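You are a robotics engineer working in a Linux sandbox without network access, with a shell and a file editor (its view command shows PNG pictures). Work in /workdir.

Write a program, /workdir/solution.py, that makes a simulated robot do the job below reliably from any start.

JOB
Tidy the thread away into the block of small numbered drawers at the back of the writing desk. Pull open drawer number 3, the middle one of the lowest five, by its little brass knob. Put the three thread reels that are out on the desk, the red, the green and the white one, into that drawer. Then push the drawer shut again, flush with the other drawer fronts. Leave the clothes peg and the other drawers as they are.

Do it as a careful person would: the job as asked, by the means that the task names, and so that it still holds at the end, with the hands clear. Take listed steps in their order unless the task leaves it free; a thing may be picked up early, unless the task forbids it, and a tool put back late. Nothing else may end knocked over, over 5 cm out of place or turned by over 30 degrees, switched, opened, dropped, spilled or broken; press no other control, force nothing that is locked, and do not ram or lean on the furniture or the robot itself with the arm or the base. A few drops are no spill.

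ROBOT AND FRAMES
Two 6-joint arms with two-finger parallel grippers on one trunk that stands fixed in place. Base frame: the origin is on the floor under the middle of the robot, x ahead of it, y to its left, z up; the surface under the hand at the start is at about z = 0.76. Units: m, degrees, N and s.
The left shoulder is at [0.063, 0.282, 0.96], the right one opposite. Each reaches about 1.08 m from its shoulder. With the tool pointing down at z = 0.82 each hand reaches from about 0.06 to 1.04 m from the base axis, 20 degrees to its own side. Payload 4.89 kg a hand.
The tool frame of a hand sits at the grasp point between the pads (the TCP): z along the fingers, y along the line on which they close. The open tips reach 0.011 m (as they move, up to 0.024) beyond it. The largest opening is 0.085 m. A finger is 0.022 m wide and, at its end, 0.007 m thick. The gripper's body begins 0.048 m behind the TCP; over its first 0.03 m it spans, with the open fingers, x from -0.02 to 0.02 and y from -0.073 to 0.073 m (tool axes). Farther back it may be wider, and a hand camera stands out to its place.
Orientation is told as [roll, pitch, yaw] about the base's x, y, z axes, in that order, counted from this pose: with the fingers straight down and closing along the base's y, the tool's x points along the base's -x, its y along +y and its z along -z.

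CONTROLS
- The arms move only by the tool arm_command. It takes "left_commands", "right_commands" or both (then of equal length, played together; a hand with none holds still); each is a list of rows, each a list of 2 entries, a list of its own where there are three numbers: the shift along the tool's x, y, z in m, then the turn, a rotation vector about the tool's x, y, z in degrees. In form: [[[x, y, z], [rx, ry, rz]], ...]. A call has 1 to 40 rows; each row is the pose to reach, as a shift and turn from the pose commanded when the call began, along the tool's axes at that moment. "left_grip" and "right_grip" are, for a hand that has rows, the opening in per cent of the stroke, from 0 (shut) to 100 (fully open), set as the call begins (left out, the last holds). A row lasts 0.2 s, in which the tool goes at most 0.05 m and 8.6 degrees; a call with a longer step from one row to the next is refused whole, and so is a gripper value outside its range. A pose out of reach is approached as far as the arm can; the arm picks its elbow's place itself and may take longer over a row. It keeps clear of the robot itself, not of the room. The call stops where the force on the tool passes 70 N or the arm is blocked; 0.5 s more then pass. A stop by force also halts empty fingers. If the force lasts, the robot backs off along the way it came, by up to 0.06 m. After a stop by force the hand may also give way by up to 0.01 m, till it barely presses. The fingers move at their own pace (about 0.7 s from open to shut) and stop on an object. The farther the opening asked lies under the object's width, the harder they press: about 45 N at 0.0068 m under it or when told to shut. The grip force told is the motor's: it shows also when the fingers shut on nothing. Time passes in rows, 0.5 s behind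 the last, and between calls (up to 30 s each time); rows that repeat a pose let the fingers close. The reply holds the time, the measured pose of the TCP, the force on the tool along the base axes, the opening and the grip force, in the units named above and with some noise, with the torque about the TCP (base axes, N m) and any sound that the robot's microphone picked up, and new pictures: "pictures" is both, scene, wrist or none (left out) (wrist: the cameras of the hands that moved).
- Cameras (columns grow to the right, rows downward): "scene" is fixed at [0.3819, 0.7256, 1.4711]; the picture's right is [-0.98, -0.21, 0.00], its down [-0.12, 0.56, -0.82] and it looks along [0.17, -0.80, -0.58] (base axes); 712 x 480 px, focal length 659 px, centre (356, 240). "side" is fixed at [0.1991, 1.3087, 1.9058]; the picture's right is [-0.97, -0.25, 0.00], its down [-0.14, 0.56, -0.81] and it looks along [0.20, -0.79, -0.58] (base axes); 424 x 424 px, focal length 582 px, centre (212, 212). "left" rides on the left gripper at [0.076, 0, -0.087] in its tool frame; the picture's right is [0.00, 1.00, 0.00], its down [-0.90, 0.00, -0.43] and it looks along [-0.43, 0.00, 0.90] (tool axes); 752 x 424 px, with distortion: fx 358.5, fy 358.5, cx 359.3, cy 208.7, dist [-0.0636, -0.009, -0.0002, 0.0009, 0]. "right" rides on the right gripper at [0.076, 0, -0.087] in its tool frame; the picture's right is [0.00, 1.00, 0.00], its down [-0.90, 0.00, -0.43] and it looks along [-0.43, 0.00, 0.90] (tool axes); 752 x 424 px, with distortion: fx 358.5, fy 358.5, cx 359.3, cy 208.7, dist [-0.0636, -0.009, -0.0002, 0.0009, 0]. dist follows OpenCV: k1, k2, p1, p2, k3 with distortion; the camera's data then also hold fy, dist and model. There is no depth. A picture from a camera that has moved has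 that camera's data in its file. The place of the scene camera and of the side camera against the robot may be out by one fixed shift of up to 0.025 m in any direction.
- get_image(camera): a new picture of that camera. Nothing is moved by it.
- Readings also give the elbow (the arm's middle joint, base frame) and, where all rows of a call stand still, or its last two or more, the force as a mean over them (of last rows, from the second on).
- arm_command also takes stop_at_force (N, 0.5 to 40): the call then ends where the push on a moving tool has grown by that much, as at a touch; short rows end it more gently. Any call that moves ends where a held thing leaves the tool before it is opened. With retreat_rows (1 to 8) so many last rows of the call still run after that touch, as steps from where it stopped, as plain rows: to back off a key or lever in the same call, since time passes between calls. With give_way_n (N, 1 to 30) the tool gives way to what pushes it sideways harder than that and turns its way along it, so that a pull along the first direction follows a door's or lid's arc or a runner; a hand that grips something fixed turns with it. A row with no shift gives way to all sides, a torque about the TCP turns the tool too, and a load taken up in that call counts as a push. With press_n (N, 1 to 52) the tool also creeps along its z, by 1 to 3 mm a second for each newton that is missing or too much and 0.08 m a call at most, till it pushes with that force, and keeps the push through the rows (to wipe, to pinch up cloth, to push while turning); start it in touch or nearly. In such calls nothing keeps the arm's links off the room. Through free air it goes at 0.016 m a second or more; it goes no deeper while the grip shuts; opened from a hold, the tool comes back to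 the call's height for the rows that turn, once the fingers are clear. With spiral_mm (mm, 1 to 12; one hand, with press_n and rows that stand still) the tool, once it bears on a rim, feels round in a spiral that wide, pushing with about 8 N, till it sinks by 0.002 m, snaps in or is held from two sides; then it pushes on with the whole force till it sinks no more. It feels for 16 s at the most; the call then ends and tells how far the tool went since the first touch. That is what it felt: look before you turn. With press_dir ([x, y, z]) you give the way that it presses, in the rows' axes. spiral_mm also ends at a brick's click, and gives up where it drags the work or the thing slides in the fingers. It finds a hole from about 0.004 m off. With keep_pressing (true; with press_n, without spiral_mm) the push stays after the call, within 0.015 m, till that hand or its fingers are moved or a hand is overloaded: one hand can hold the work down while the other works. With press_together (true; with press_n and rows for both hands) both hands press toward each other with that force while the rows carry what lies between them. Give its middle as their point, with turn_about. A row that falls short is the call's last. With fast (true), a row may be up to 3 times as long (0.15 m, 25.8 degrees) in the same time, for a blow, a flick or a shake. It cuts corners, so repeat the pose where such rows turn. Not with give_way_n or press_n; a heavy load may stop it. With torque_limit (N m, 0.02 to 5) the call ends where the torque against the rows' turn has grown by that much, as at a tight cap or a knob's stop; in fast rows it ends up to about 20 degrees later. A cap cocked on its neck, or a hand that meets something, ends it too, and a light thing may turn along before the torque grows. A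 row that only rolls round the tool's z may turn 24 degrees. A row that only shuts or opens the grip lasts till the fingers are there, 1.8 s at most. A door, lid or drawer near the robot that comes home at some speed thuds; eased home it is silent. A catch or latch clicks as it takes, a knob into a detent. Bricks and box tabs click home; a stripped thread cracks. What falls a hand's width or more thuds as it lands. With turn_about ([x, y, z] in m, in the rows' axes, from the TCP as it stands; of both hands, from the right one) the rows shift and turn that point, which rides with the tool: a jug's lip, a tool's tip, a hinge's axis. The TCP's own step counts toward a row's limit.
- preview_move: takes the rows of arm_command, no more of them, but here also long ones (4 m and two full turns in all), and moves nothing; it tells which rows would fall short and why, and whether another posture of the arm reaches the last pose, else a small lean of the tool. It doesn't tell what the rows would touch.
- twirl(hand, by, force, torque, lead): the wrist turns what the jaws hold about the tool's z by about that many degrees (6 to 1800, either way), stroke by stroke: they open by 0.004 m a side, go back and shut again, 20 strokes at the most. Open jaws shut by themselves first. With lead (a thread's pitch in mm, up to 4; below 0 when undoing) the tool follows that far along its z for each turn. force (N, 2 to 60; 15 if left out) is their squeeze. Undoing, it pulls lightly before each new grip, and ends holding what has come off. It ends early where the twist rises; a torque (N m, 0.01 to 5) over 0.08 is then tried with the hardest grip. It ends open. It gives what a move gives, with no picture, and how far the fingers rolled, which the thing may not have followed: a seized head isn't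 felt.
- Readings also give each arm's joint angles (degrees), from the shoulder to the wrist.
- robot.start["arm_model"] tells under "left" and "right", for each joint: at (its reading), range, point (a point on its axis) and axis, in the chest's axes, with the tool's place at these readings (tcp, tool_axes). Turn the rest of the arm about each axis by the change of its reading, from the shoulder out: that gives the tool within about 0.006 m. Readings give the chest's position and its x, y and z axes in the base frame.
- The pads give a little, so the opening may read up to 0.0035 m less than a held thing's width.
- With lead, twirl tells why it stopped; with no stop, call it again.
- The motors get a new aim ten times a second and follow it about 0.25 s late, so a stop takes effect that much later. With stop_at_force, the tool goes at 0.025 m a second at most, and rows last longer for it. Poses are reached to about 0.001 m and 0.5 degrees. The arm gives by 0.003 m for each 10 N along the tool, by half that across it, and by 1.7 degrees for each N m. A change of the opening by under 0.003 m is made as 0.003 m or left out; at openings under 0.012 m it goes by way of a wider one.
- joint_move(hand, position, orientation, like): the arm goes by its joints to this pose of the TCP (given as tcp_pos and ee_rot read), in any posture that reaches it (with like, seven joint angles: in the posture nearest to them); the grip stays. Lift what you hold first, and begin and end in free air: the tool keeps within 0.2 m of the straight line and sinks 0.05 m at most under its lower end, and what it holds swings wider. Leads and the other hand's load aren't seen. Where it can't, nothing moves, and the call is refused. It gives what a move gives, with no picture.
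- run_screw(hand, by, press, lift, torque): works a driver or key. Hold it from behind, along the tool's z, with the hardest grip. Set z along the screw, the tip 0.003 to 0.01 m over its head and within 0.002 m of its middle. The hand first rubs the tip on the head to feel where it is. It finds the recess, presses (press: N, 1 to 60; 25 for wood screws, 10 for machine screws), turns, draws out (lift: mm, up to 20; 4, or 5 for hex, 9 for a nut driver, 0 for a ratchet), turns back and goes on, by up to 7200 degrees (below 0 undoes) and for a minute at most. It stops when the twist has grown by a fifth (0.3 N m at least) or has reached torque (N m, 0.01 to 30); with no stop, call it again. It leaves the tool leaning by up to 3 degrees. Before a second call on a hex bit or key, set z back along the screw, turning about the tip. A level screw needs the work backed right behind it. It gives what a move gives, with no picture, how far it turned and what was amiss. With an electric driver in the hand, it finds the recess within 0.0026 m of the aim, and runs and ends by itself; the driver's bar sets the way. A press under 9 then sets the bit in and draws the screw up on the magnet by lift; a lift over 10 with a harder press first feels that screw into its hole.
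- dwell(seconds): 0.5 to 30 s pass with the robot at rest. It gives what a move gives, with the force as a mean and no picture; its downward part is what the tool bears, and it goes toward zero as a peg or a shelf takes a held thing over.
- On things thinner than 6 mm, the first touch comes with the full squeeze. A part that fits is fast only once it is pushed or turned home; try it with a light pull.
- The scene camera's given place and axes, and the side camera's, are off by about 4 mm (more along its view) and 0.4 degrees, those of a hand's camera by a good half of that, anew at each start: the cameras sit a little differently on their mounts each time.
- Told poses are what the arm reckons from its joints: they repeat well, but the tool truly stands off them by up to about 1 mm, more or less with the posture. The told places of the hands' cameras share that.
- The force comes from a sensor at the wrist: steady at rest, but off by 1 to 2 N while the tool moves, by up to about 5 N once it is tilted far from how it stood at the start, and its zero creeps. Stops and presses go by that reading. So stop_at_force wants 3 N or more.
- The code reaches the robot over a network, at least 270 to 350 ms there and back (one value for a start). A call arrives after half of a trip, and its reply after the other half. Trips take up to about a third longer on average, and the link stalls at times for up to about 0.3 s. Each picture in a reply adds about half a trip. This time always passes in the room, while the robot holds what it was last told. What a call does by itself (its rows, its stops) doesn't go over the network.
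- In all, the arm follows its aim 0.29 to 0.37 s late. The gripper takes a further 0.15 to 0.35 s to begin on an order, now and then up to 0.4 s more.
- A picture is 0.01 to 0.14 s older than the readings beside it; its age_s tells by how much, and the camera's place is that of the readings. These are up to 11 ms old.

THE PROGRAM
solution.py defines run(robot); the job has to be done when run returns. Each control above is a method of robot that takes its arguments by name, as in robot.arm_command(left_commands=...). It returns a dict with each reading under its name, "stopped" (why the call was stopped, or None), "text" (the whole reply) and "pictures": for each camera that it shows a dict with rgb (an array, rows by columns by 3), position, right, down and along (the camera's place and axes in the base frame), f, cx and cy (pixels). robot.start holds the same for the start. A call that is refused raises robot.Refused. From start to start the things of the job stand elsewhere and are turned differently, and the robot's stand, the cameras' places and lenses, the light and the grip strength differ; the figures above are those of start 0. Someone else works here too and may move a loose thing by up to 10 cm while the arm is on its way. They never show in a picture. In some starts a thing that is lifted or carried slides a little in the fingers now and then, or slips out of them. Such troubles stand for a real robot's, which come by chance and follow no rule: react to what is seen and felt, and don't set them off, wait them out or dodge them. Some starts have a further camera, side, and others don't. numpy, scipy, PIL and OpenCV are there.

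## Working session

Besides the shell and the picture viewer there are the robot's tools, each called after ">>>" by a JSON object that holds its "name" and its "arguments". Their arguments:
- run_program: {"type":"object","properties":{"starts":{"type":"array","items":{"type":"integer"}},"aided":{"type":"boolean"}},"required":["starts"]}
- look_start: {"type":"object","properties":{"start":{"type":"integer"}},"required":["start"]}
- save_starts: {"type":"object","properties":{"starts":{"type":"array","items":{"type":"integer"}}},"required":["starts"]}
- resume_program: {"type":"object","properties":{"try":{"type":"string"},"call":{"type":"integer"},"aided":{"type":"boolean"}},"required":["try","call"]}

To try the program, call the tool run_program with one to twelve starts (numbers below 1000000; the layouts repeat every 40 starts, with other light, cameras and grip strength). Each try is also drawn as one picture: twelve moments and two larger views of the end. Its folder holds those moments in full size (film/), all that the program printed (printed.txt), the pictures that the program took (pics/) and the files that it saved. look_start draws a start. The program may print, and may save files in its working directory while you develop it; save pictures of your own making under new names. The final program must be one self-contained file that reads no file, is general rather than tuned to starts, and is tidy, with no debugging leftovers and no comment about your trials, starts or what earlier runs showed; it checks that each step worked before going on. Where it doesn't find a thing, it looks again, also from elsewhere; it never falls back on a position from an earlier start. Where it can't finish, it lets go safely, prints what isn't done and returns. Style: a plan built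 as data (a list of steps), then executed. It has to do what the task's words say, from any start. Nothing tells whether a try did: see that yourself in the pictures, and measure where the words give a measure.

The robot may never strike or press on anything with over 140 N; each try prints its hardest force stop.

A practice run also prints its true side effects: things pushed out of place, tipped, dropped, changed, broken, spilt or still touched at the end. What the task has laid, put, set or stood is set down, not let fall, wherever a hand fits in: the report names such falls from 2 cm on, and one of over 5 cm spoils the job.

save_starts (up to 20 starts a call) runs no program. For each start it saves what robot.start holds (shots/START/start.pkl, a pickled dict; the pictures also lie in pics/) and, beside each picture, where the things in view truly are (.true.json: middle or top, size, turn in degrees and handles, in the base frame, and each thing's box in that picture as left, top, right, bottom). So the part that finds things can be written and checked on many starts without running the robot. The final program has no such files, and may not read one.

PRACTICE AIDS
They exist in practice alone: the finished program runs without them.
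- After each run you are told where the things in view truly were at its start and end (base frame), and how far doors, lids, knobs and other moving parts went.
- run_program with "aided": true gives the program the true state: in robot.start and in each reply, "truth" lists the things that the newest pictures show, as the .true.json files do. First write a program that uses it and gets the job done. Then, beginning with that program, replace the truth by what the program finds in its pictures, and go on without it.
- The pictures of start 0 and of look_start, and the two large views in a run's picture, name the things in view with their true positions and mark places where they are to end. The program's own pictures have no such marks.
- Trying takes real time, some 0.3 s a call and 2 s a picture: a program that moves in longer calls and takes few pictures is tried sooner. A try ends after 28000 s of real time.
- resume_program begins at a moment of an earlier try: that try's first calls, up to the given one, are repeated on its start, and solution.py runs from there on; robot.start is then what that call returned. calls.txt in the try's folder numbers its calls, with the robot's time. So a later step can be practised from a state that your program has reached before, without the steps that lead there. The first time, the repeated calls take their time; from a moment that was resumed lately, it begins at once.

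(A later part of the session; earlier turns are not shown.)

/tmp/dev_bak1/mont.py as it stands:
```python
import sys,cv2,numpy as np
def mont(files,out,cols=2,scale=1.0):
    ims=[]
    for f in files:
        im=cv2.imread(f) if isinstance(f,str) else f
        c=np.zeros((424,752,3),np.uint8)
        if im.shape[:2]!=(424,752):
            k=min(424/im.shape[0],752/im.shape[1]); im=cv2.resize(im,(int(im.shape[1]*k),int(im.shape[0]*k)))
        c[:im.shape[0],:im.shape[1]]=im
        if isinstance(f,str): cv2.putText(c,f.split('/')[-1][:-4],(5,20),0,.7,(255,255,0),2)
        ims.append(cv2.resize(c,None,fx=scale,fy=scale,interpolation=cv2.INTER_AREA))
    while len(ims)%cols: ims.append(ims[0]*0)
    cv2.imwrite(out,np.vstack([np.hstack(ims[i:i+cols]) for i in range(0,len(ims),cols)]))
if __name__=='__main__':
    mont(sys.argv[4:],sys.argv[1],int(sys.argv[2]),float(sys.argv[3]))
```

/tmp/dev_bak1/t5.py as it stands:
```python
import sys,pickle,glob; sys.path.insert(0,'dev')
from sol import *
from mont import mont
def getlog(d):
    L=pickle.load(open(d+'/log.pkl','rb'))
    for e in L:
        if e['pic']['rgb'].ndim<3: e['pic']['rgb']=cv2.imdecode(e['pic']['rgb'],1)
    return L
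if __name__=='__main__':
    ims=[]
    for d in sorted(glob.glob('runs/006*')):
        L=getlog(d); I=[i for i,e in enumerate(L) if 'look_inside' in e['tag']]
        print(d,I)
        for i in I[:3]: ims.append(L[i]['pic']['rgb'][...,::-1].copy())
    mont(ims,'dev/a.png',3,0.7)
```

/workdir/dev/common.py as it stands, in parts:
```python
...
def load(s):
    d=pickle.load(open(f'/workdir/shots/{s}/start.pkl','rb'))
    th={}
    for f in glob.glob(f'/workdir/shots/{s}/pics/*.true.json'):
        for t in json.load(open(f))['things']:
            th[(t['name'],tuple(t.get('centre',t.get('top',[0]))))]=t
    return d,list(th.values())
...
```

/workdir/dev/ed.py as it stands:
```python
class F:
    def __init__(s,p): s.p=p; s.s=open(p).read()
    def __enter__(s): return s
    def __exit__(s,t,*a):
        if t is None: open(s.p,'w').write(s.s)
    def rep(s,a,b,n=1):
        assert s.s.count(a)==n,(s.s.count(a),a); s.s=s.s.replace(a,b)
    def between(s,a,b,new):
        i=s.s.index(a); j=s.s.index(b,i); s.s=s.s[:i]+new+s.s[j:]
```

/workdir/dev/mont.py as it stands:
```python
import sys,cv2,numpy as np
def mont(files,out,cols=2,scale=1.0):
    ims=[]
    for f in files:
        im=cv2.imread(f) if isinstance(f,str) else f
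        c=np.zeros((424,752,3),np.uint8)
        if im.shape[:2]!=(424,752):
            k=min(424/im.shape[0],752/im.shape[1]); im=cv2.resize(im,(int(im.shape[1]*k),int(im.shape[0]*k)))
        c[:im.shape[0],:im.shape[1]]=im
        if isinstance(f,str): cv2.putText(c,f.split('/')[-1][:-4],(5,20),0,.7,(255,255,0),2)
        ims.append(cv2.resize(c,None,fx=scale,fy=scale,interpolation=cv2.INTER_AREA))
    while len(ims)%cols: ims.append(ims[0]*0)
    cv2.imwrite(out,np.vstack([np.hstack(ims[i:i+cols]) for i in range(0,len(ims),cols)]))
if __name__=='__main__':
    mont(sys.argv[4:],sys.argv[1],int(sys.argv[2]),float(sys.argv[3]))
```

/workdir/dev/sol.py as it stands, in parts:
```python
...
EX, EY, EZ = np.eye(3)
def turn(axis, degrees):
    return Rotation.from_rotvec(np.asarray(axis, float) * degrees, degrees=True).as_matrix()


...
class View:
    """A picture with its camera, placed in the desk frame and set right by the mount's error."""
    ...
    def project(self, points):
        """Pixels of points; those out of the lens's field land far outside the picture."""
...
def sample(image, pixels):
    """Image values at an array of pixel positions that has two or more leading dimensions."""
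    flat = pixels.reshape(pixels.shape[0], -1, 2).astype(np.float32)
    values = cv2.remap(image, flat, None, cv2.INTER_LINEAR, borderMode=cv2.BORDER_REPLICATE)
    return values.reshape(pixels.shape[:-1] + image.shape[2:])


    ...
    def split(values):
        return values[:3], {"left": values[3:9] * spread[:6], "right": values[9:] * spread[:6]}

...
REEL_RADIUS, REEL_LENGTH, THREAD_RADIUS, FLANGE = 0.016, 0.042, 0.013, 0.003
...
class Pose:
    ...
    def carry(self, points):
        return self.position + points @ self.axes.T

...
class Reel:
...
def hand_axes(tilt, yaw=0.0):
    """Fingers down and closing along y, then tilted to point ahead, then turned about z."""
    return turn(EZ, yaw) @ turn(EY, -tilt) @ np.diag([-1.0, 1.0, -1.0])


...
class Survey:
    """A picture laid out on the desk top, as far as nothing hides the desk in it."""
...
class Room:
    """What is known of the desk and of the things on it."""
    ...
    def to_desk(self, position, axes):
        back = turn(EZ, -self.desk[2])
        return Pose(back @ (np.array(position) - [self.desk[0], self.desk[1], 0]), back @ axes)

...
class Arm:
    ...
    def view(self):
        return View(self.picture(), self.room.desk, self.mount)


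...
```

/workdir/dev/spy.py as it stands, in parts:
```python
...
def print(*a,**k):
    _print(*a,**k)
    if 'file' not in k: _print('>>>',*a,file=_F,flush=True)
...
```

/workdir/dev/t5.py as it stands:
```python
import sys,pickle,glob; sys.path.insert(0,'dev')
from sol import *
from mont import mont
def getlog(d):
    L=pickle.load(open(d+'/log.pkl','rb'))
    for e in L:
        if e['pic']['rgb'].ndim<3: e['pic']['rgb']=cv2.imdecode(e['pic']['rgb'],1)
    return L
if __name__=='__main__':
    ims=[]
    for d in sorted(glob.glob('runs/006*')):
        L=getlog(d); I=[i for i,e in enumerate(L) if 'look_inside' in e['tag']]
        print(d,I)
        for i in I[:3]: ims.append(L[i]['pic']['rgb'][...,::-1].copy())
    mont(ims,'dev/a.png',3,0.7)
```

View /workdir/dev/a.png

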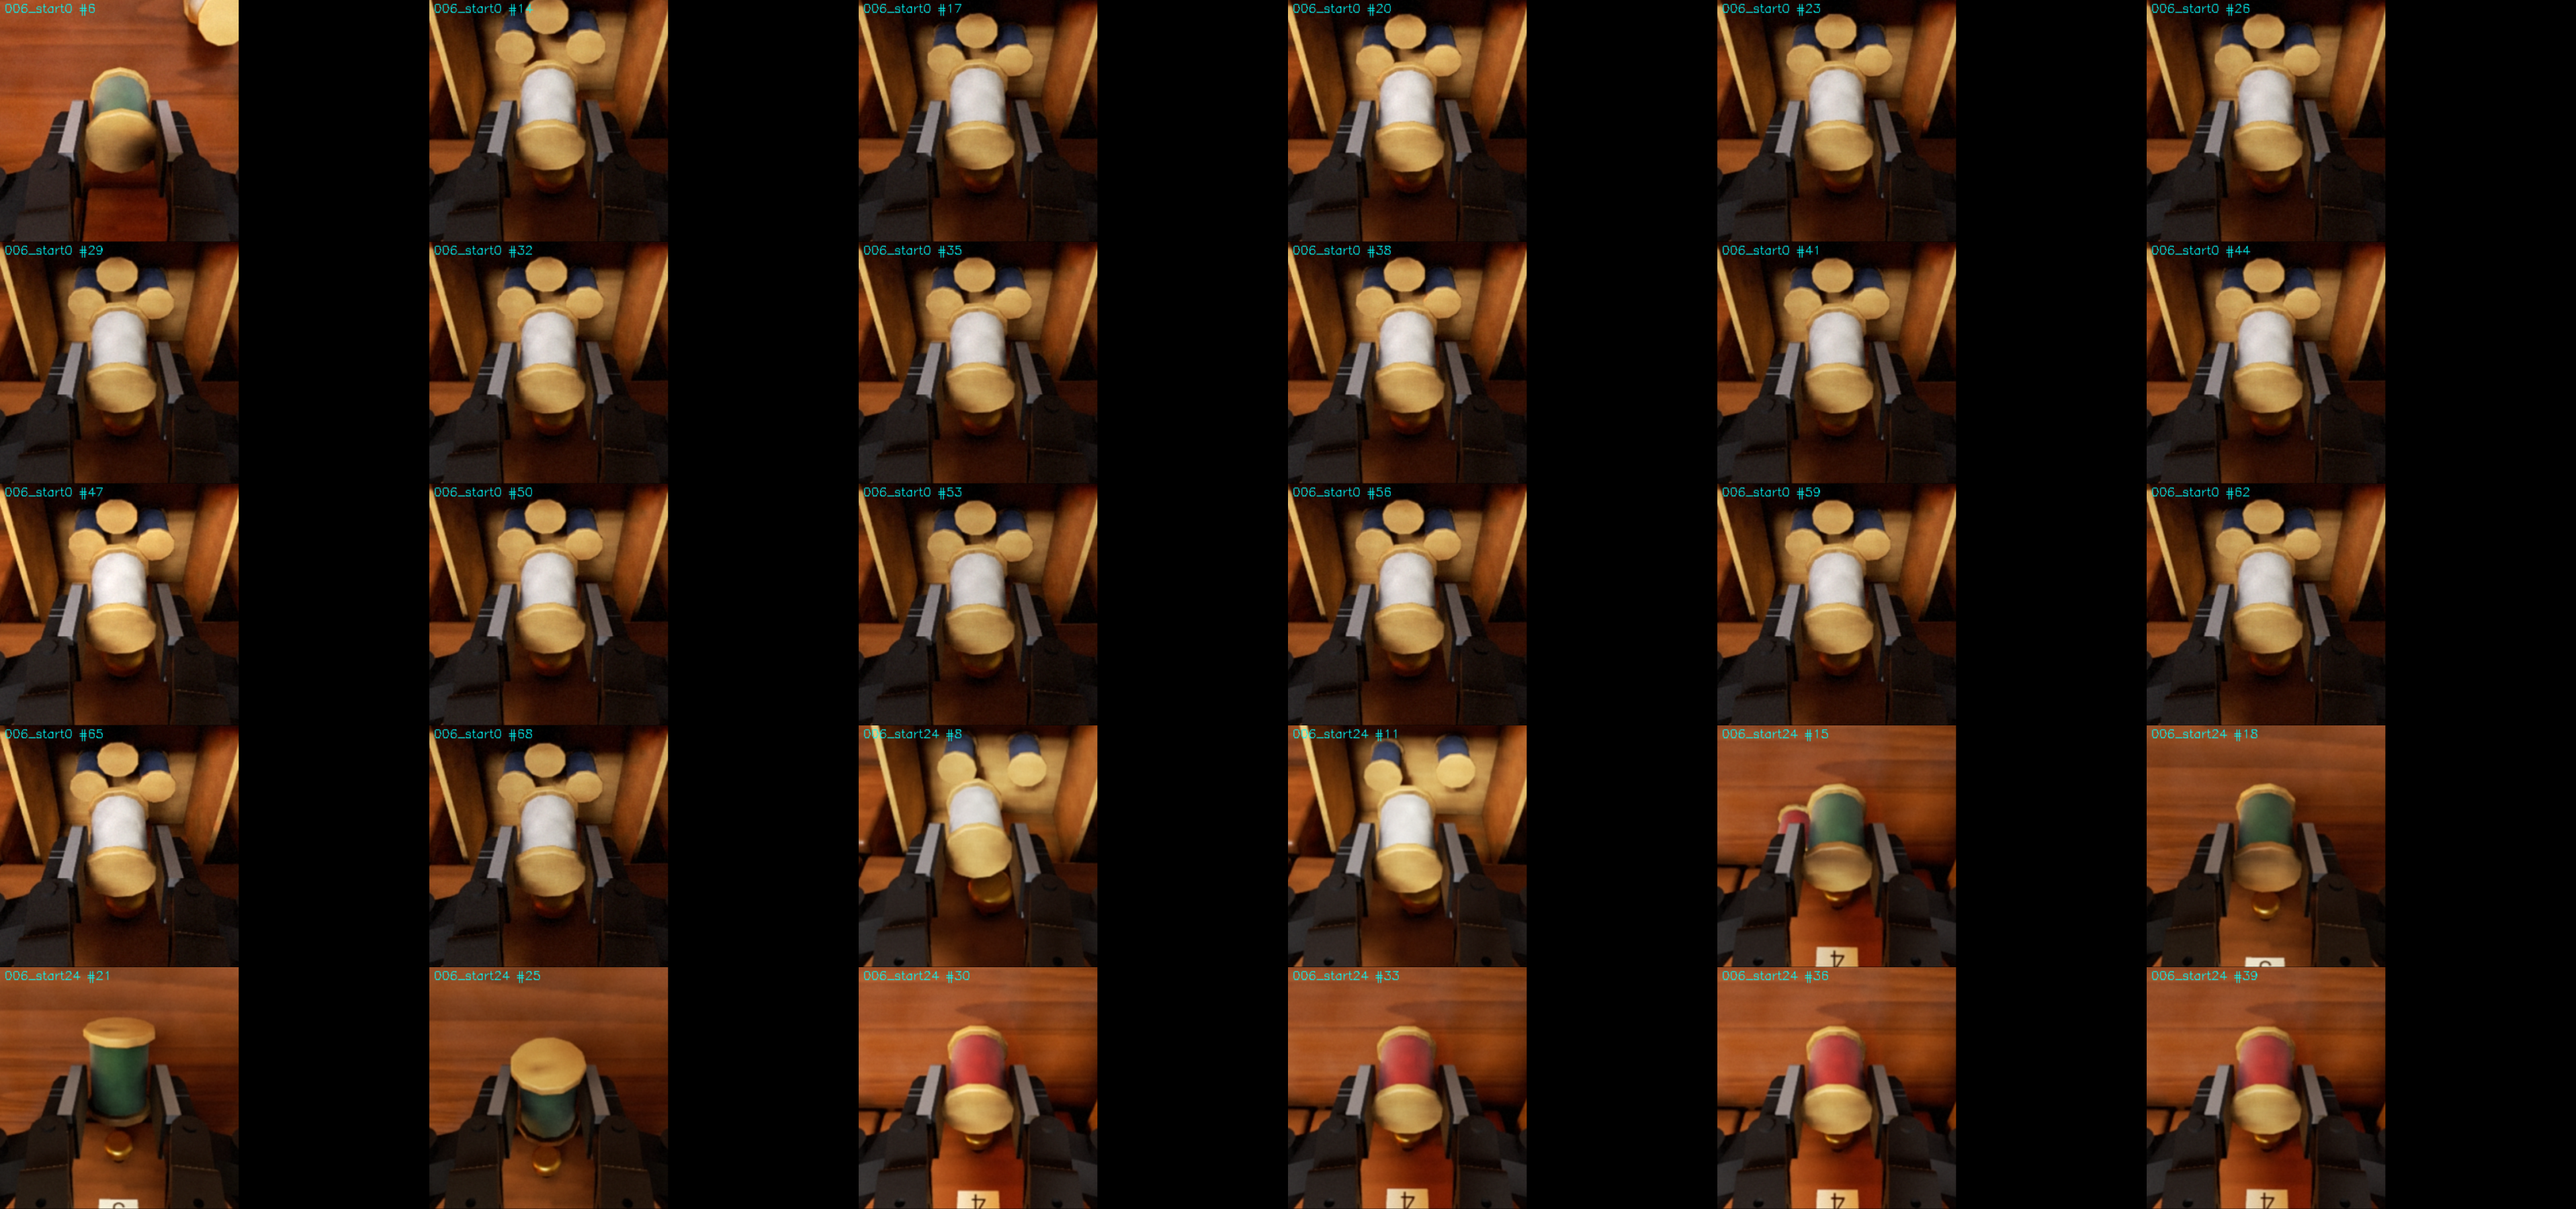

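```bash
cd /workdir; cat > dev/t15.py <<'E'
from t5 import *
np.set_printoptions(precision=1,suppress=True,linewidth=200)
def seat(view, pose, load):
    """How far a reel held by its top has slid down and swung, told by the borders of its thread."""
    red, green, blue = np.moveaxis(cv2.GaussianBlur(view.rgb.astype(np.float32), (0, 0), 1.5), -1, 0)
    yellow = (np.minimum(red, green) - blue) / (np.maximum(red, green) + 10)
    up = -np.sign(load.axis[2]) * load.axis
    angle = np.radians(np.arange(-45, 46, 5))[:, None]
    def score(trial):
        slid, swung = trial
        top = load.centre + (REEL_LENGTH / 2 - FLANGE - slid) * up
        axis = turn(EY, swung) @ up
        arc = np.cos(angle) * np.cross(axis, EY) + np.sin(angle) * EY
        borders = view.project(pose.carry(np.array([top + REEL_RADIUS * arc, top - (REEL_LENGTH - 2 * FLANGE) * axis + THREAD_RADIUS * arc])))
        upper, lower = (sample(yellow, borders + [0, 3]) - sample(yellow, borders - [0, 3])).mean(1)
        return max(upper,0)*max(-lower,0)
    best = max(product(np.arange(-0.004, 0.022, 0.001), range(-30, 50, 2)), key=score)
    return best[0]*1000,best[1],score(best)**.5
if __name__=='__main__':
  for d in sorted(glob.glob('runs/00[678]*')):
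    L=getlog(d); out=[]
    for i,e in enumerate(L):
        if e.get('load') is None or abs(e['load'][1][2])<.9: continue
        r=Room(); r.desk=e['desk']; A=Rotation.from_euler('xyz',e['read']['ee_rot'],degrees=True).as_matrix()@hand_axes(0)
        pose=r.to_desk(e['read']['tcp_pos'],A); load=Reel(*e['load'])
        T=[(A.T@(np.array(x['centre'])-e['read']['tcp_pos'])-load.centre,x['tilt']) for x in e['truth'] if x['name']=='thread reel']
        er,t=min(T,key=lambda x:np.linalg.norm(x[0]))
        s=seat(View(e['pic'],e['desk'],e['mount']),pose,load)
        out.append('#%d %.0f %d %.2f (x%.1f z%.1f)'%(i,*s,er[0]*1000,er[2]*1000))
    print(d[5:],' | '.join(out))
E
time python3 dev/t15.py
```

```text
006_start0 #6 0 -2 0.18 (x-0.2 z0.2) | #11 0 -4 0.24 (x-1.4 z1.3) | #14 0 -2 0.24 (x-0.8 z0.4) | #15 0 -2 0.21 (x-0.9 z0.8) | #17 -1 0 0.24 (x0.1 z0.2) | #18 -1 0 0.21 (x-0.5 z0.5) | #20 -1 -2 0.24 (x-1.4 z0.3) | #21 -1 -2 0.21 (x-1.0 z-0.1) | #23 0 -2 0.24 (x-1.3 z0.5) | #24 -1 -2 0.21 (x-1.8 z0.1) | #26 -1 -2 0.24 (x-1.3 z0.6) | #27 -1 -2 0.21 (x-1.3 z0.5) | #29 -1 -2 0.25 (x-0.7 z-0.4) | #30 -1 -2 0.21 (x-0.3 z0.6) | #32 -1 -2 0.24 (x-1.2 z0.1) | #33 -1 -2 0.21 (x-1.5 z-0.3) | #35 0 -2 0.23 (x-0.9 z0.2) | #36 -1 -2 0.21 (x-1.4 z0.3) | #38 -1 -2 0.24 (x-1.3 z0.0) | #39 -1 -2 0.21 (x-0.9 z-0.1) | #41 -1 -2 0.23 (x-2.0 z0.2) | #42 -1 -2 0.21 (x-1.4 z0.3) | #44 -1 -2 0.24 (x-0.9 z0.0) | #45 -1 -2 0.21 (x-1.4 z-0.1) | #47 0 -2 0.24 (x-1.2 z1.3) | #48 0 -2 0.21 (x-1.2 z0.4) | #50 0 -2 0.24 (x-1.0 z0.7) | #51 0 -2 0.21 (x-1.8 z1.6) | #53 -1 -2 0.24 (x-0.7 z0.7) | #54 -1 -2 0.21 (x-0.8 z0.9) | #56 -1 -2 0.24 (x-0.8 z0.5) | #57 -1 -2 0.21 (x-0.6 z0.1) | #59 0 -2 0.24 (x-0.8 z0.2) | #60 0 -2 0.21 (x-1.1 z-0.0) | #62 0 -2 0.24 (x-0.5 z0.9) | #63 0 -2 0.20 (x-0.2 z0.6) | #65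 -1 -2 0.24 (x-1.8 z1.1) | #66 -2 -2 0.20 (x-1.6 z0.4) | #68 -1 -2 0.24 (x-1.6 z0.2) | #69 -1 -2 0.22 (x-1.5 z0.1)
006_start24 #8 9 -8 0.21 (x-1.3 z9.2) | #9 9 -20 0.13 (x-5.2 z8.3) | #11 -1 -2 0.23 (x-2.0 z0.9) | #14 0 -6 0.26 (x-1.3 z0.2) | #15 0 -6 0.20 (x-1.7 z0.2) | #17 0 -4 0.25 (x-1.0 z0.4) | #18 1 -6 0.16 (x-1.1 z0.1) | #20 -4 28 0.13 (x3.2 z0.3) | #21 -4 2 0.01 (x3.5 z-0.0) | #29 0 -2 0.25 (x-1.2 z0.2) | #30 0 -2 0.25 (x-1.0 z-0.6) | #32 0 -2 0.25 (x-1.0 z0.8) | #33 0 -4 0.24 (x-2.1 z0.5) | #35 0 -2 0.24 (x-1.5 z0.5) | #36 0 -4 0.24 (x-1.2 z0.3) | #38 0 -4 0.25 (x-2.1 z1.0) | #39 0 -4 0.24 (x-1.3 z0.8) | #41 -1 -2 0.24 (x-1.5 z-0.6) | #42 -1 -2 0.23 (x-1.4 z-0.3) | #44 0 -4 0.24 (x-1.8 z1.0) | #45 -1 -2 0.24 (x-2.3 z-0.1) | #47 0 -2 0.24 (x-2.1 z0.0) | #48 0 -4 0.23 (x-1.7 z-0.1) | #50 0 -2 0.23 (x-1.6 z0.4) | #51 -1 -2 0.23 (x-1.1 z-0.1) | #53 0 -2 0.24 (x-1.2 z0.5) | #54 0 -2 0.24 (x-1.1 z-0.2) | #56 -1 -2 0.25 (x-1.9 z-0.4) | #57 -1 -2 0.24 (x-1.4 z-0.5) | #59 0 -2 0.24 (x-1.9 z1.1) | #60 0 -4 0.24 (x-1.6 z1.0) | #62 0 -4 0.25 (x-1.9 z1.1) | #63 0 -4 0.25 (x-2.3 z0.3) | #65 0 -4 0.24 (x-1.6 z0.8) | #66 -1 -4 0.24 (x-1.8 z0.2)
006_start5 #8 -1 -4 0.25 (x-1.0 z-0.0) | #11 0 -4 0.23 (x-1.8 z0.0) | #19 0 -2 0.24 (x-0.6 z-0.5) | #20 0 -2 0.22 (x-0.8 z-0.2) | #22 0 -2 0.24 (x-0.6 z-0.3) | #23 0 -2 0.22 (x-0.9 z0.5) | #25 0 -2 0.24 (x-1.0 z0.9) | #26 0 -2 0.21 (x-0.8 z0.8) | #28 -1 -2 0.22 (x-1.6 z0.5) | #29 0 -2 0.22 (x-1.4 z0.6) | #31 -1 -2 0.22 (x-1.1 z0.9) | #32 -1 -2 0.22 (x-1.8 z0.6) | #34 -1 -2 0.22 (x-0.9 z0.2) | #35 0 -2 0.21 (x-0.8 z-0.3) | #37 -1 -2 0.22 (x-1.7 z-0.3) | #38 -1 -2 0.22 (x-1.5 z0.6) | #40 0 -2 0.22 (x-1.4 z0.6) | #41 -1 -2 0.21 (x-1.1 z-0.4) | #43 0 -2 0.21 (x-1.3 z1.0) | #44 0 -2 0.21 (x-0.5 z1.0) | #46 -1 -2 0.23 (x-1.5 z0.1) | #47 -1 -2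 0.22 (x-1.6 z0.1) | #49 -1 -2 0.22 (x-1.7 z0.4) | #50 -1 -2 0.22 (x-1.2 z1.0) | #52 -1 -2 0.22 (x-1.4 z-0.3) | #53 -1 -2 0.22 (x-1.1 z-0.0) | #55 0 -2 0.22 (x-1.5 z-0.3) | #56 -1 -2 0.22 (x-1.5 z-0.4) | #58 -1 -2 0.23 (x-1.2 z0.0) | #59 -1 -2 0.22 (x-2.0 z0.7) | #61 0 -2 0.21 (x-1.1 z0.3) | #62 -1 -2 0.22 (x-0.9 z0.6)
007_start0 #5 1 -4 0.16 (x-0.8 z0.3) | #11 -2 -2 0.23 (x-1.0 z-0.1) | #14 -1 0 0.22 (x-1.4 z0.5) | #17 0 -6 0.25 (x-1.4 z0.9)
007_start1 #5 -1 -2 0.14 (x-1.5 z-0.3) | #10 2 0 0.23 (x0.0 z0.1) | #13 1 -2 0.19 (x-0.9 z-0.3)
007_start24 #8 -1 0 0.21 (x-0.9 z-0.3) | #11 -2 -2 0.21 (x-1.8 z-0.3) | #14 0 -2 0.25 (x-1.6 z-0.1)
007_start5 #8 0 -4 0.24 (x-0.5 z-0.3) | #11 0 -2 0.23 (x-1.0 z0.4) | #16 -1 -2 0.24 (x-0.6 z0.8)
008_start1 #5 1 -2 0.13 (x-1.4 z-0.1) | #13 1 -2 0.19 (x-0.7 z-0.0) | #16 -1 -2 0.21 (x-1.6 z0.6)
008_start10 #5 0 -2 0.23 (x0.5 z0.4) | #10 1 -2 0.25 (x0.3 z0.2) | #21 0 -2 0.25 (x-0.1 z0.6) | #26 -1 -2 0.23 (x-1.5 z-0.2)
008_start2 #8 0 -2 0.22 (x-1.1 z0.4) | #11 0 0 0.19 (x-0.5 z0.0) | #14 -1 -4 0.18 (x-1.9 z0.1)
008_start3 #5 0 -2 0.15 (x-1.4 z0.1) | #10 0 -2 0.17 (x-0.9 z0.4) | #13 -1 -2 0.22 (x-2.2 z0.8) | #16 1 -2 0.22 (x-1.0 z0.9)
008_start6 #11 0 -2 0.21 (x-0.4 z-0.5)
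008_start7 #5 1 -2 0.19 (x0.7 z0.7) | #10 0 -2 0.21 (x-0.3 z0.4) | #13 0 -12 0.04 (x0.1 z0.2) | #15 0 -2 0.20 (x-1.0 z1.2)
008_start8 #8 0 -2 0.25 (x-1.4 z0.2) | #11 0 0 0.23 (x-1.2 z0.2) | #14 0 -4 0.29 (x-1.2 z1.3)
008_start9 #8 0 -2 0.23 (x-1.1 z0.6) | #11 5 -2 0.18 (x1.4 z-0.4) | #17 0 -2 0.22 (x-1.4 z0.6)
real	0m13.563s
user	0m13.437s
sys	0m0.240s
```

```bash
cd /workdir; cat > dev/t14.py <<'E'
from t5 import *
ims=[]
for a in sys.argv[1:]:
    d,I=a.split(':'); L=getlog('runs/'+d)
    for i in I.split(','):
        im=L[int(i)]['pic']['rgb'][150:390,260:460,::-1].copy(); cv2.putText(im,d+' #'+i,(5,15),0,.45,(255,255,0),1); ims.append(im)
while len(ims)>6 and len(ims)%6: ims.append(ims[0]*0)
cv2.imwrite('dev/a.png',np.vstack([np.hstack(ims[i:i+6]) for i in range(0,len(ims),6)]))
E
python3 dev/t14.py 008_start7:13 008_start9:11 008_start1:5 007_start1:5 008_start3:5,10
```

```text
(no output)
```

View /workdir/dev/a.png

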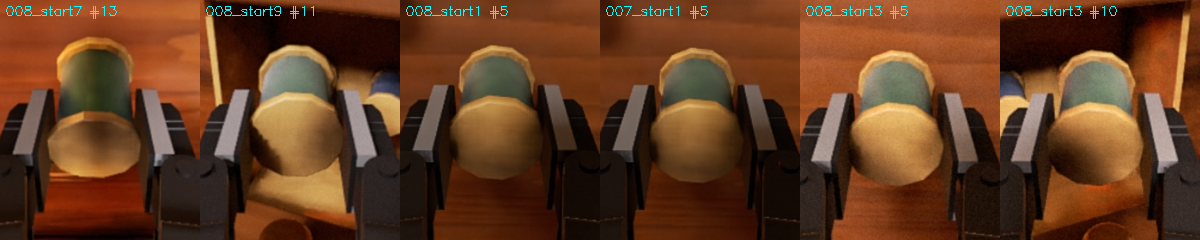

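```bash
cd /workdir; python3 - <<'E'
import sys; sys.path.insert(0,'dev')
from ed import F
with F('dev/t15.py') as f:
    f.rep("""    red, green, blue = np.moveaxis(cv2.GaussianBlur(view.rgb.astype(np.float32), (0, 0), 1.5), -1, 0)
    yellow = (np.minimum(red, green) - blue) / (np.maximum(red, green) + 10)
""","""    hue = np.diff(np.log(cv2.GaussianBlur(view.rgb.astype(np.float32), (0, 0), 1.5) + 10))
""")
    f.rep("(sample(yellow, borders + [0, 3]) - sample(yellow, borders - [0, 3]))","(sample(hue, borders + [0, 3]) - sample(hue, borders - [0, 3]))")
    f.rep("max(upper,0)*max(-lower,0)","-upper@lower")
    f.rep("""        out.append('#%d %.0f %d %.2f (x%.1f z%.1f)'%(i,*s,er[0]*1000,er[2]*1000))""","""        if abs(s[0])>2 or abs(s[1]+2)>3 or not s[2]>.25: out.append('#%d %.0f %d %.2f (x%.1f z%.1f)'%(i,*s,er[0]*1000,er[2]*1000))""")
E
python3 dev/t15.py
```

```text
006_start0 #6 2 6 0.34 (x-0.2 z0.2)
006_start24 #8 9 -8 0.33 (x-1.3 z9.2) | #9 10 -16 0.31 (x-5.2 z8.3) | #15 2 6 0.48 (x-1.7 z0.2) | #20 -3 46 0.32 (x3.2 z0.3) | #21 2 48 0.20 (x3.5 z-0.0)
006_start5 
007_start0 #5 2 6 0.32 (x-0.8 z0.3)
007_start1 
007_start24 #11 1 6 0.39 (x-1.8 z-0.3)
007_start5 
008_start1 
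008_start10 
008_start2 
008_start3 
008_start6 
008_start7 #15 2 8 0.40 (x-1.0 z1.2)
008_start8 
008_start9 #11 5 -2 0.32 (x1.4 z-0.4)
```

```bash
cd /workdir; python3 - <<'E'
import sys; sys.path.insert(0,'dev')
from ed import F
with F('dev/t15.py') as f:
    f.rep("""    hue = np.diff(np.log(cv2.GaussianBlur(view.rgb.astype(np.float32), (0, 0), 1.5) + 10))
""","""    red, green, blue = np.moveaxis(np.log(cv2.GaussianBlur(view.rgb.astype(np.float32), (0, 0), 1.0) + Survey.DARK_WOOD), -1, 0)
    hue = np.dstack([green - red, 0.7 * (blue - green), 0.4 * green])
""")
    f.rep("not s[2]>.25","not s[2]>.17")
E
python3 dev/t15.py; sed -i 's/hue = np.dstack.*/hue = np.dstack([red,green,blue])/' dev/t15.py; python3 dev/t15.py; grep -n -B3 -A3 "#1[01] " runs/008_start9/trace.txt | cut -c1-200 | sed 's/  */ /g'
```

```text
006_start0 
006_start24 #8 0 48 0.26 (x-1.3 z9.2) | #9 10 -16 0.29 (x-5.2 z8.3) | #15 2 6 0.43 (x-1.7 z0.2) | #20 -3 46 0.38 (x3.2 z0.3) | #21 2 48 0.23 (x3.5 z-0.0)
006_start5 #20 2 6 0.34 (x-0.8 z-0.2) | #26 2 6 0.33 (x-0.8 z0.8) | #29 2 6 0.33 (x-1.4 z0.6) | #35 2 6 0.32 (x-0.8 z-0.3) | #41 2 6 0.31 (x-1.1 z-0.4) | #50 2 6 0.33 (x-1.2 z1.0) | #53 2 6 0.32 (x-1.1 z-0.0)
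007_start0 #14 -3 10 0.28 (x-1.4 z0.5)
007_start1 
007_start24 #8 2 6 0.36 (x-0.9 z-0.3) | #11 1 6 0.39 (x-1.8 z-0.3)
007_start5 
008_start1 
008_start10 #26 1 6 0.33 (x-1.5 z-0.2)
008_start2 #11 -4 14 0.27 (x-0.5 z0.0)
008_start3 
008_start6 #11 18 46 0.41 (x-0.4 z-0.5)
008_start7 #15 2 6 0.42 (x-1.0 z1.2)
008_start8 
008_start9 #8 17 44 0.39 (x-1.1 z0.6) | #11 -4 18 0.28 (x1.4 z-0.4)
006_start0 #6 -3 10 0.51 (x-0.2 z0.2) | #14 2 6 0.63 (x-0.8 z0.4) | #48 2 6 0.64 (x-1.2 z0.4)
006_start24 #8 0 48 0.81 (x-1.3 z9.2) | #9 10 -16 0.59 (x-5.2 z8.3) | #15 -1 12 0.63 (x-1.7 z0.2) | #20 -3 46 1.04 (x3.2 z0.3) | #21 20 -8 0.54 (x3.5 z-0.0)
006_start5 #8 -4 10 0.84 (x-1.0 z-0.0) | #20 -1 12 0.67 (x-0.8 z-0.2) | #23 -4 26 0.62 (x-0.9 z0.5) | #26 -1 12 0.65 (x-0.8 z0.8) | #28 2 6 0.55 (x-1.6 z0.5) | #29 -1 12 0.66 (x-1.4 z0.6) | #31 2 6 0.55 (x-1.1 z0.9) | #32 -1 14 0.66 (x-1.8 z0.6) | #34 2 6 0.52 (x-0.9 z0.2) | #35 -1 12 0.65 (x-0.8 z-0.3) | #37 1 6 0.49 (x-1.7 z-0.3) | #38 -1 12 0.64 (x-1.5 z0.6) | #40 2 6 0.52 (x-1.4 z0.6) | #41 -1 12 0.66 (x-1.1 z-0.4) | #43 3 6 0.54 (x-1.3 z1.0) | #44 3 6 0.64 (x-0.5 z1.0) | #46 1 6 0.50 (x-1.5 z0.1) | #47 2 6 0.67 (x-1.6 z0.1) | #49 2 6 0.49 (x-1.7 z0.4) | #50 2 6 0.70 (x-1.2 z1.0) | #52 2 6 0.51 (x-1.4 z-0.3) | #53 -1 12 0.67 (x-1.1 z-0.0) | #55 2 6 0.53 (x-1.5 z-0.3) | #56 2 6 0.67 (x-1.5 z-0.4) | #58 2 6 0.47 (x-1.2 z0.0) | #59 2 6 0.66 (x-2.0 z0.7) | #61 2 6 0.54 (x-1.1 z0.3) | #62 2 6 0.64 (x-0.9 z0.6)
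007_start0 #11 -4 10 0.98 (x-1.0 z-0.1) | #14 -3 10 0.94 (x-1.4 z0.5)
007_start1 #10 -1 12 0.97 (x0.0 z0.1) | #13 18 46 0.82 (x-0.9 z-0.3)
007_start24 #8 2 6 1.00 (x-0.9 z-0.3) | #11 -4 10 1.10 (x-1.8 z-0.3)
007_start5 #8 -3 10 0.79 (x-0.5 z-0.3) | #11 -4 12 0.83 (x-1.0 z0.4) | #16 2 6 0.53 (x-0.6 z0.8)
008_start1 #5 0 2 0.61 (x-1.4 z-0.1) | #13 -2 10 1.07 (x-0.7 z-0.0) | #16 -4 10 0.89 (x-1.6 z0.6)
008_start10 #5 -3 10 0.63 (x0.5 z0.4) | #10 -2 10 0.88 (x0.3 z0.2) | #21 -4 12 0.87 (x-0.1 z0.6) | #26 1 6 0.70 (x-1.5 z-0.2)
008_start2 #8 -3 10 0.89 (x-1.1 z0.4) | #11 -4 14 0.88 (x-0.5 z0.0)
008_start3 #10 -3 10 0.94 (x-0.9 z0.4) | #13 -4 12 0.82 (x-2.2 z0.8)
008_start6 #11 18 48 0.78 (x-0.4 z-0.5)
008_start7 #5 -2 10 0.43 (x0.7 z0.7) | #10 -2 10 0.84 (x-0.3 z0.4) | #15 -2 10 0.84 (x-1.0 z1.2)
008_start8 #8 -2 10 0.98 (x-1.4 z0.2) | #11 -4 14 0.79 (x-1.2 z0.2)
008_start9 #8 -3 10 0.95 (x-1.1 z0.6) | #11 -4 16 0.92 (x1.4 z-0.4) | #17 2 6 0.56 (x-1.4 z0.6)
49-LOOK_INSIDE #9 (['U[-30. -27.] err[-2. -0.2] t0', 'U[-87. 47.] err[-0.4 -0.6] t0', 'U[-31. 28.] err[-1.4 0.3] t0'], 'stowed', 1) cpu 0.2
50-CHOOSE_BERTH #9 [ 0.025 -0.044 0. -20. ] cpu 0.0
51- 92.7 l stow_reels/stow/take/go 10 [-0.2888 -0.1979 0.8559] [-0.1, 0.0, -0.1] op 0.0579 F [0.3, 0.3, -0.2] 
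52:LOOK #10 (['U[-289. -198.] err[-1.4 0.1] t0'], 'known', 2, 'clutter', 89) cpu 0.8
53- 95.3 l stow_reels/stow/take 2 [-0.2888 -0.1976 0.8548] [-0.1, 0.0, -0.1] op 0.0579 F [-0.2, 0.6, 0.6] 
54- 98.4 l stow_reels/stow/take 11 [-0.2884 -0.1977 0.8056] [-0.1, 0.0, -0.1] op 0.0579 F [-0.1, 0.1, 0.1] 
55- 101.1 l stow_reels/stow/take/grip 6 [-0.2884 -0.1977 0.8058] [-0.1, 0.0, -0.1] op 0.0309 F [0.2, 0.4, 0.0] 
```

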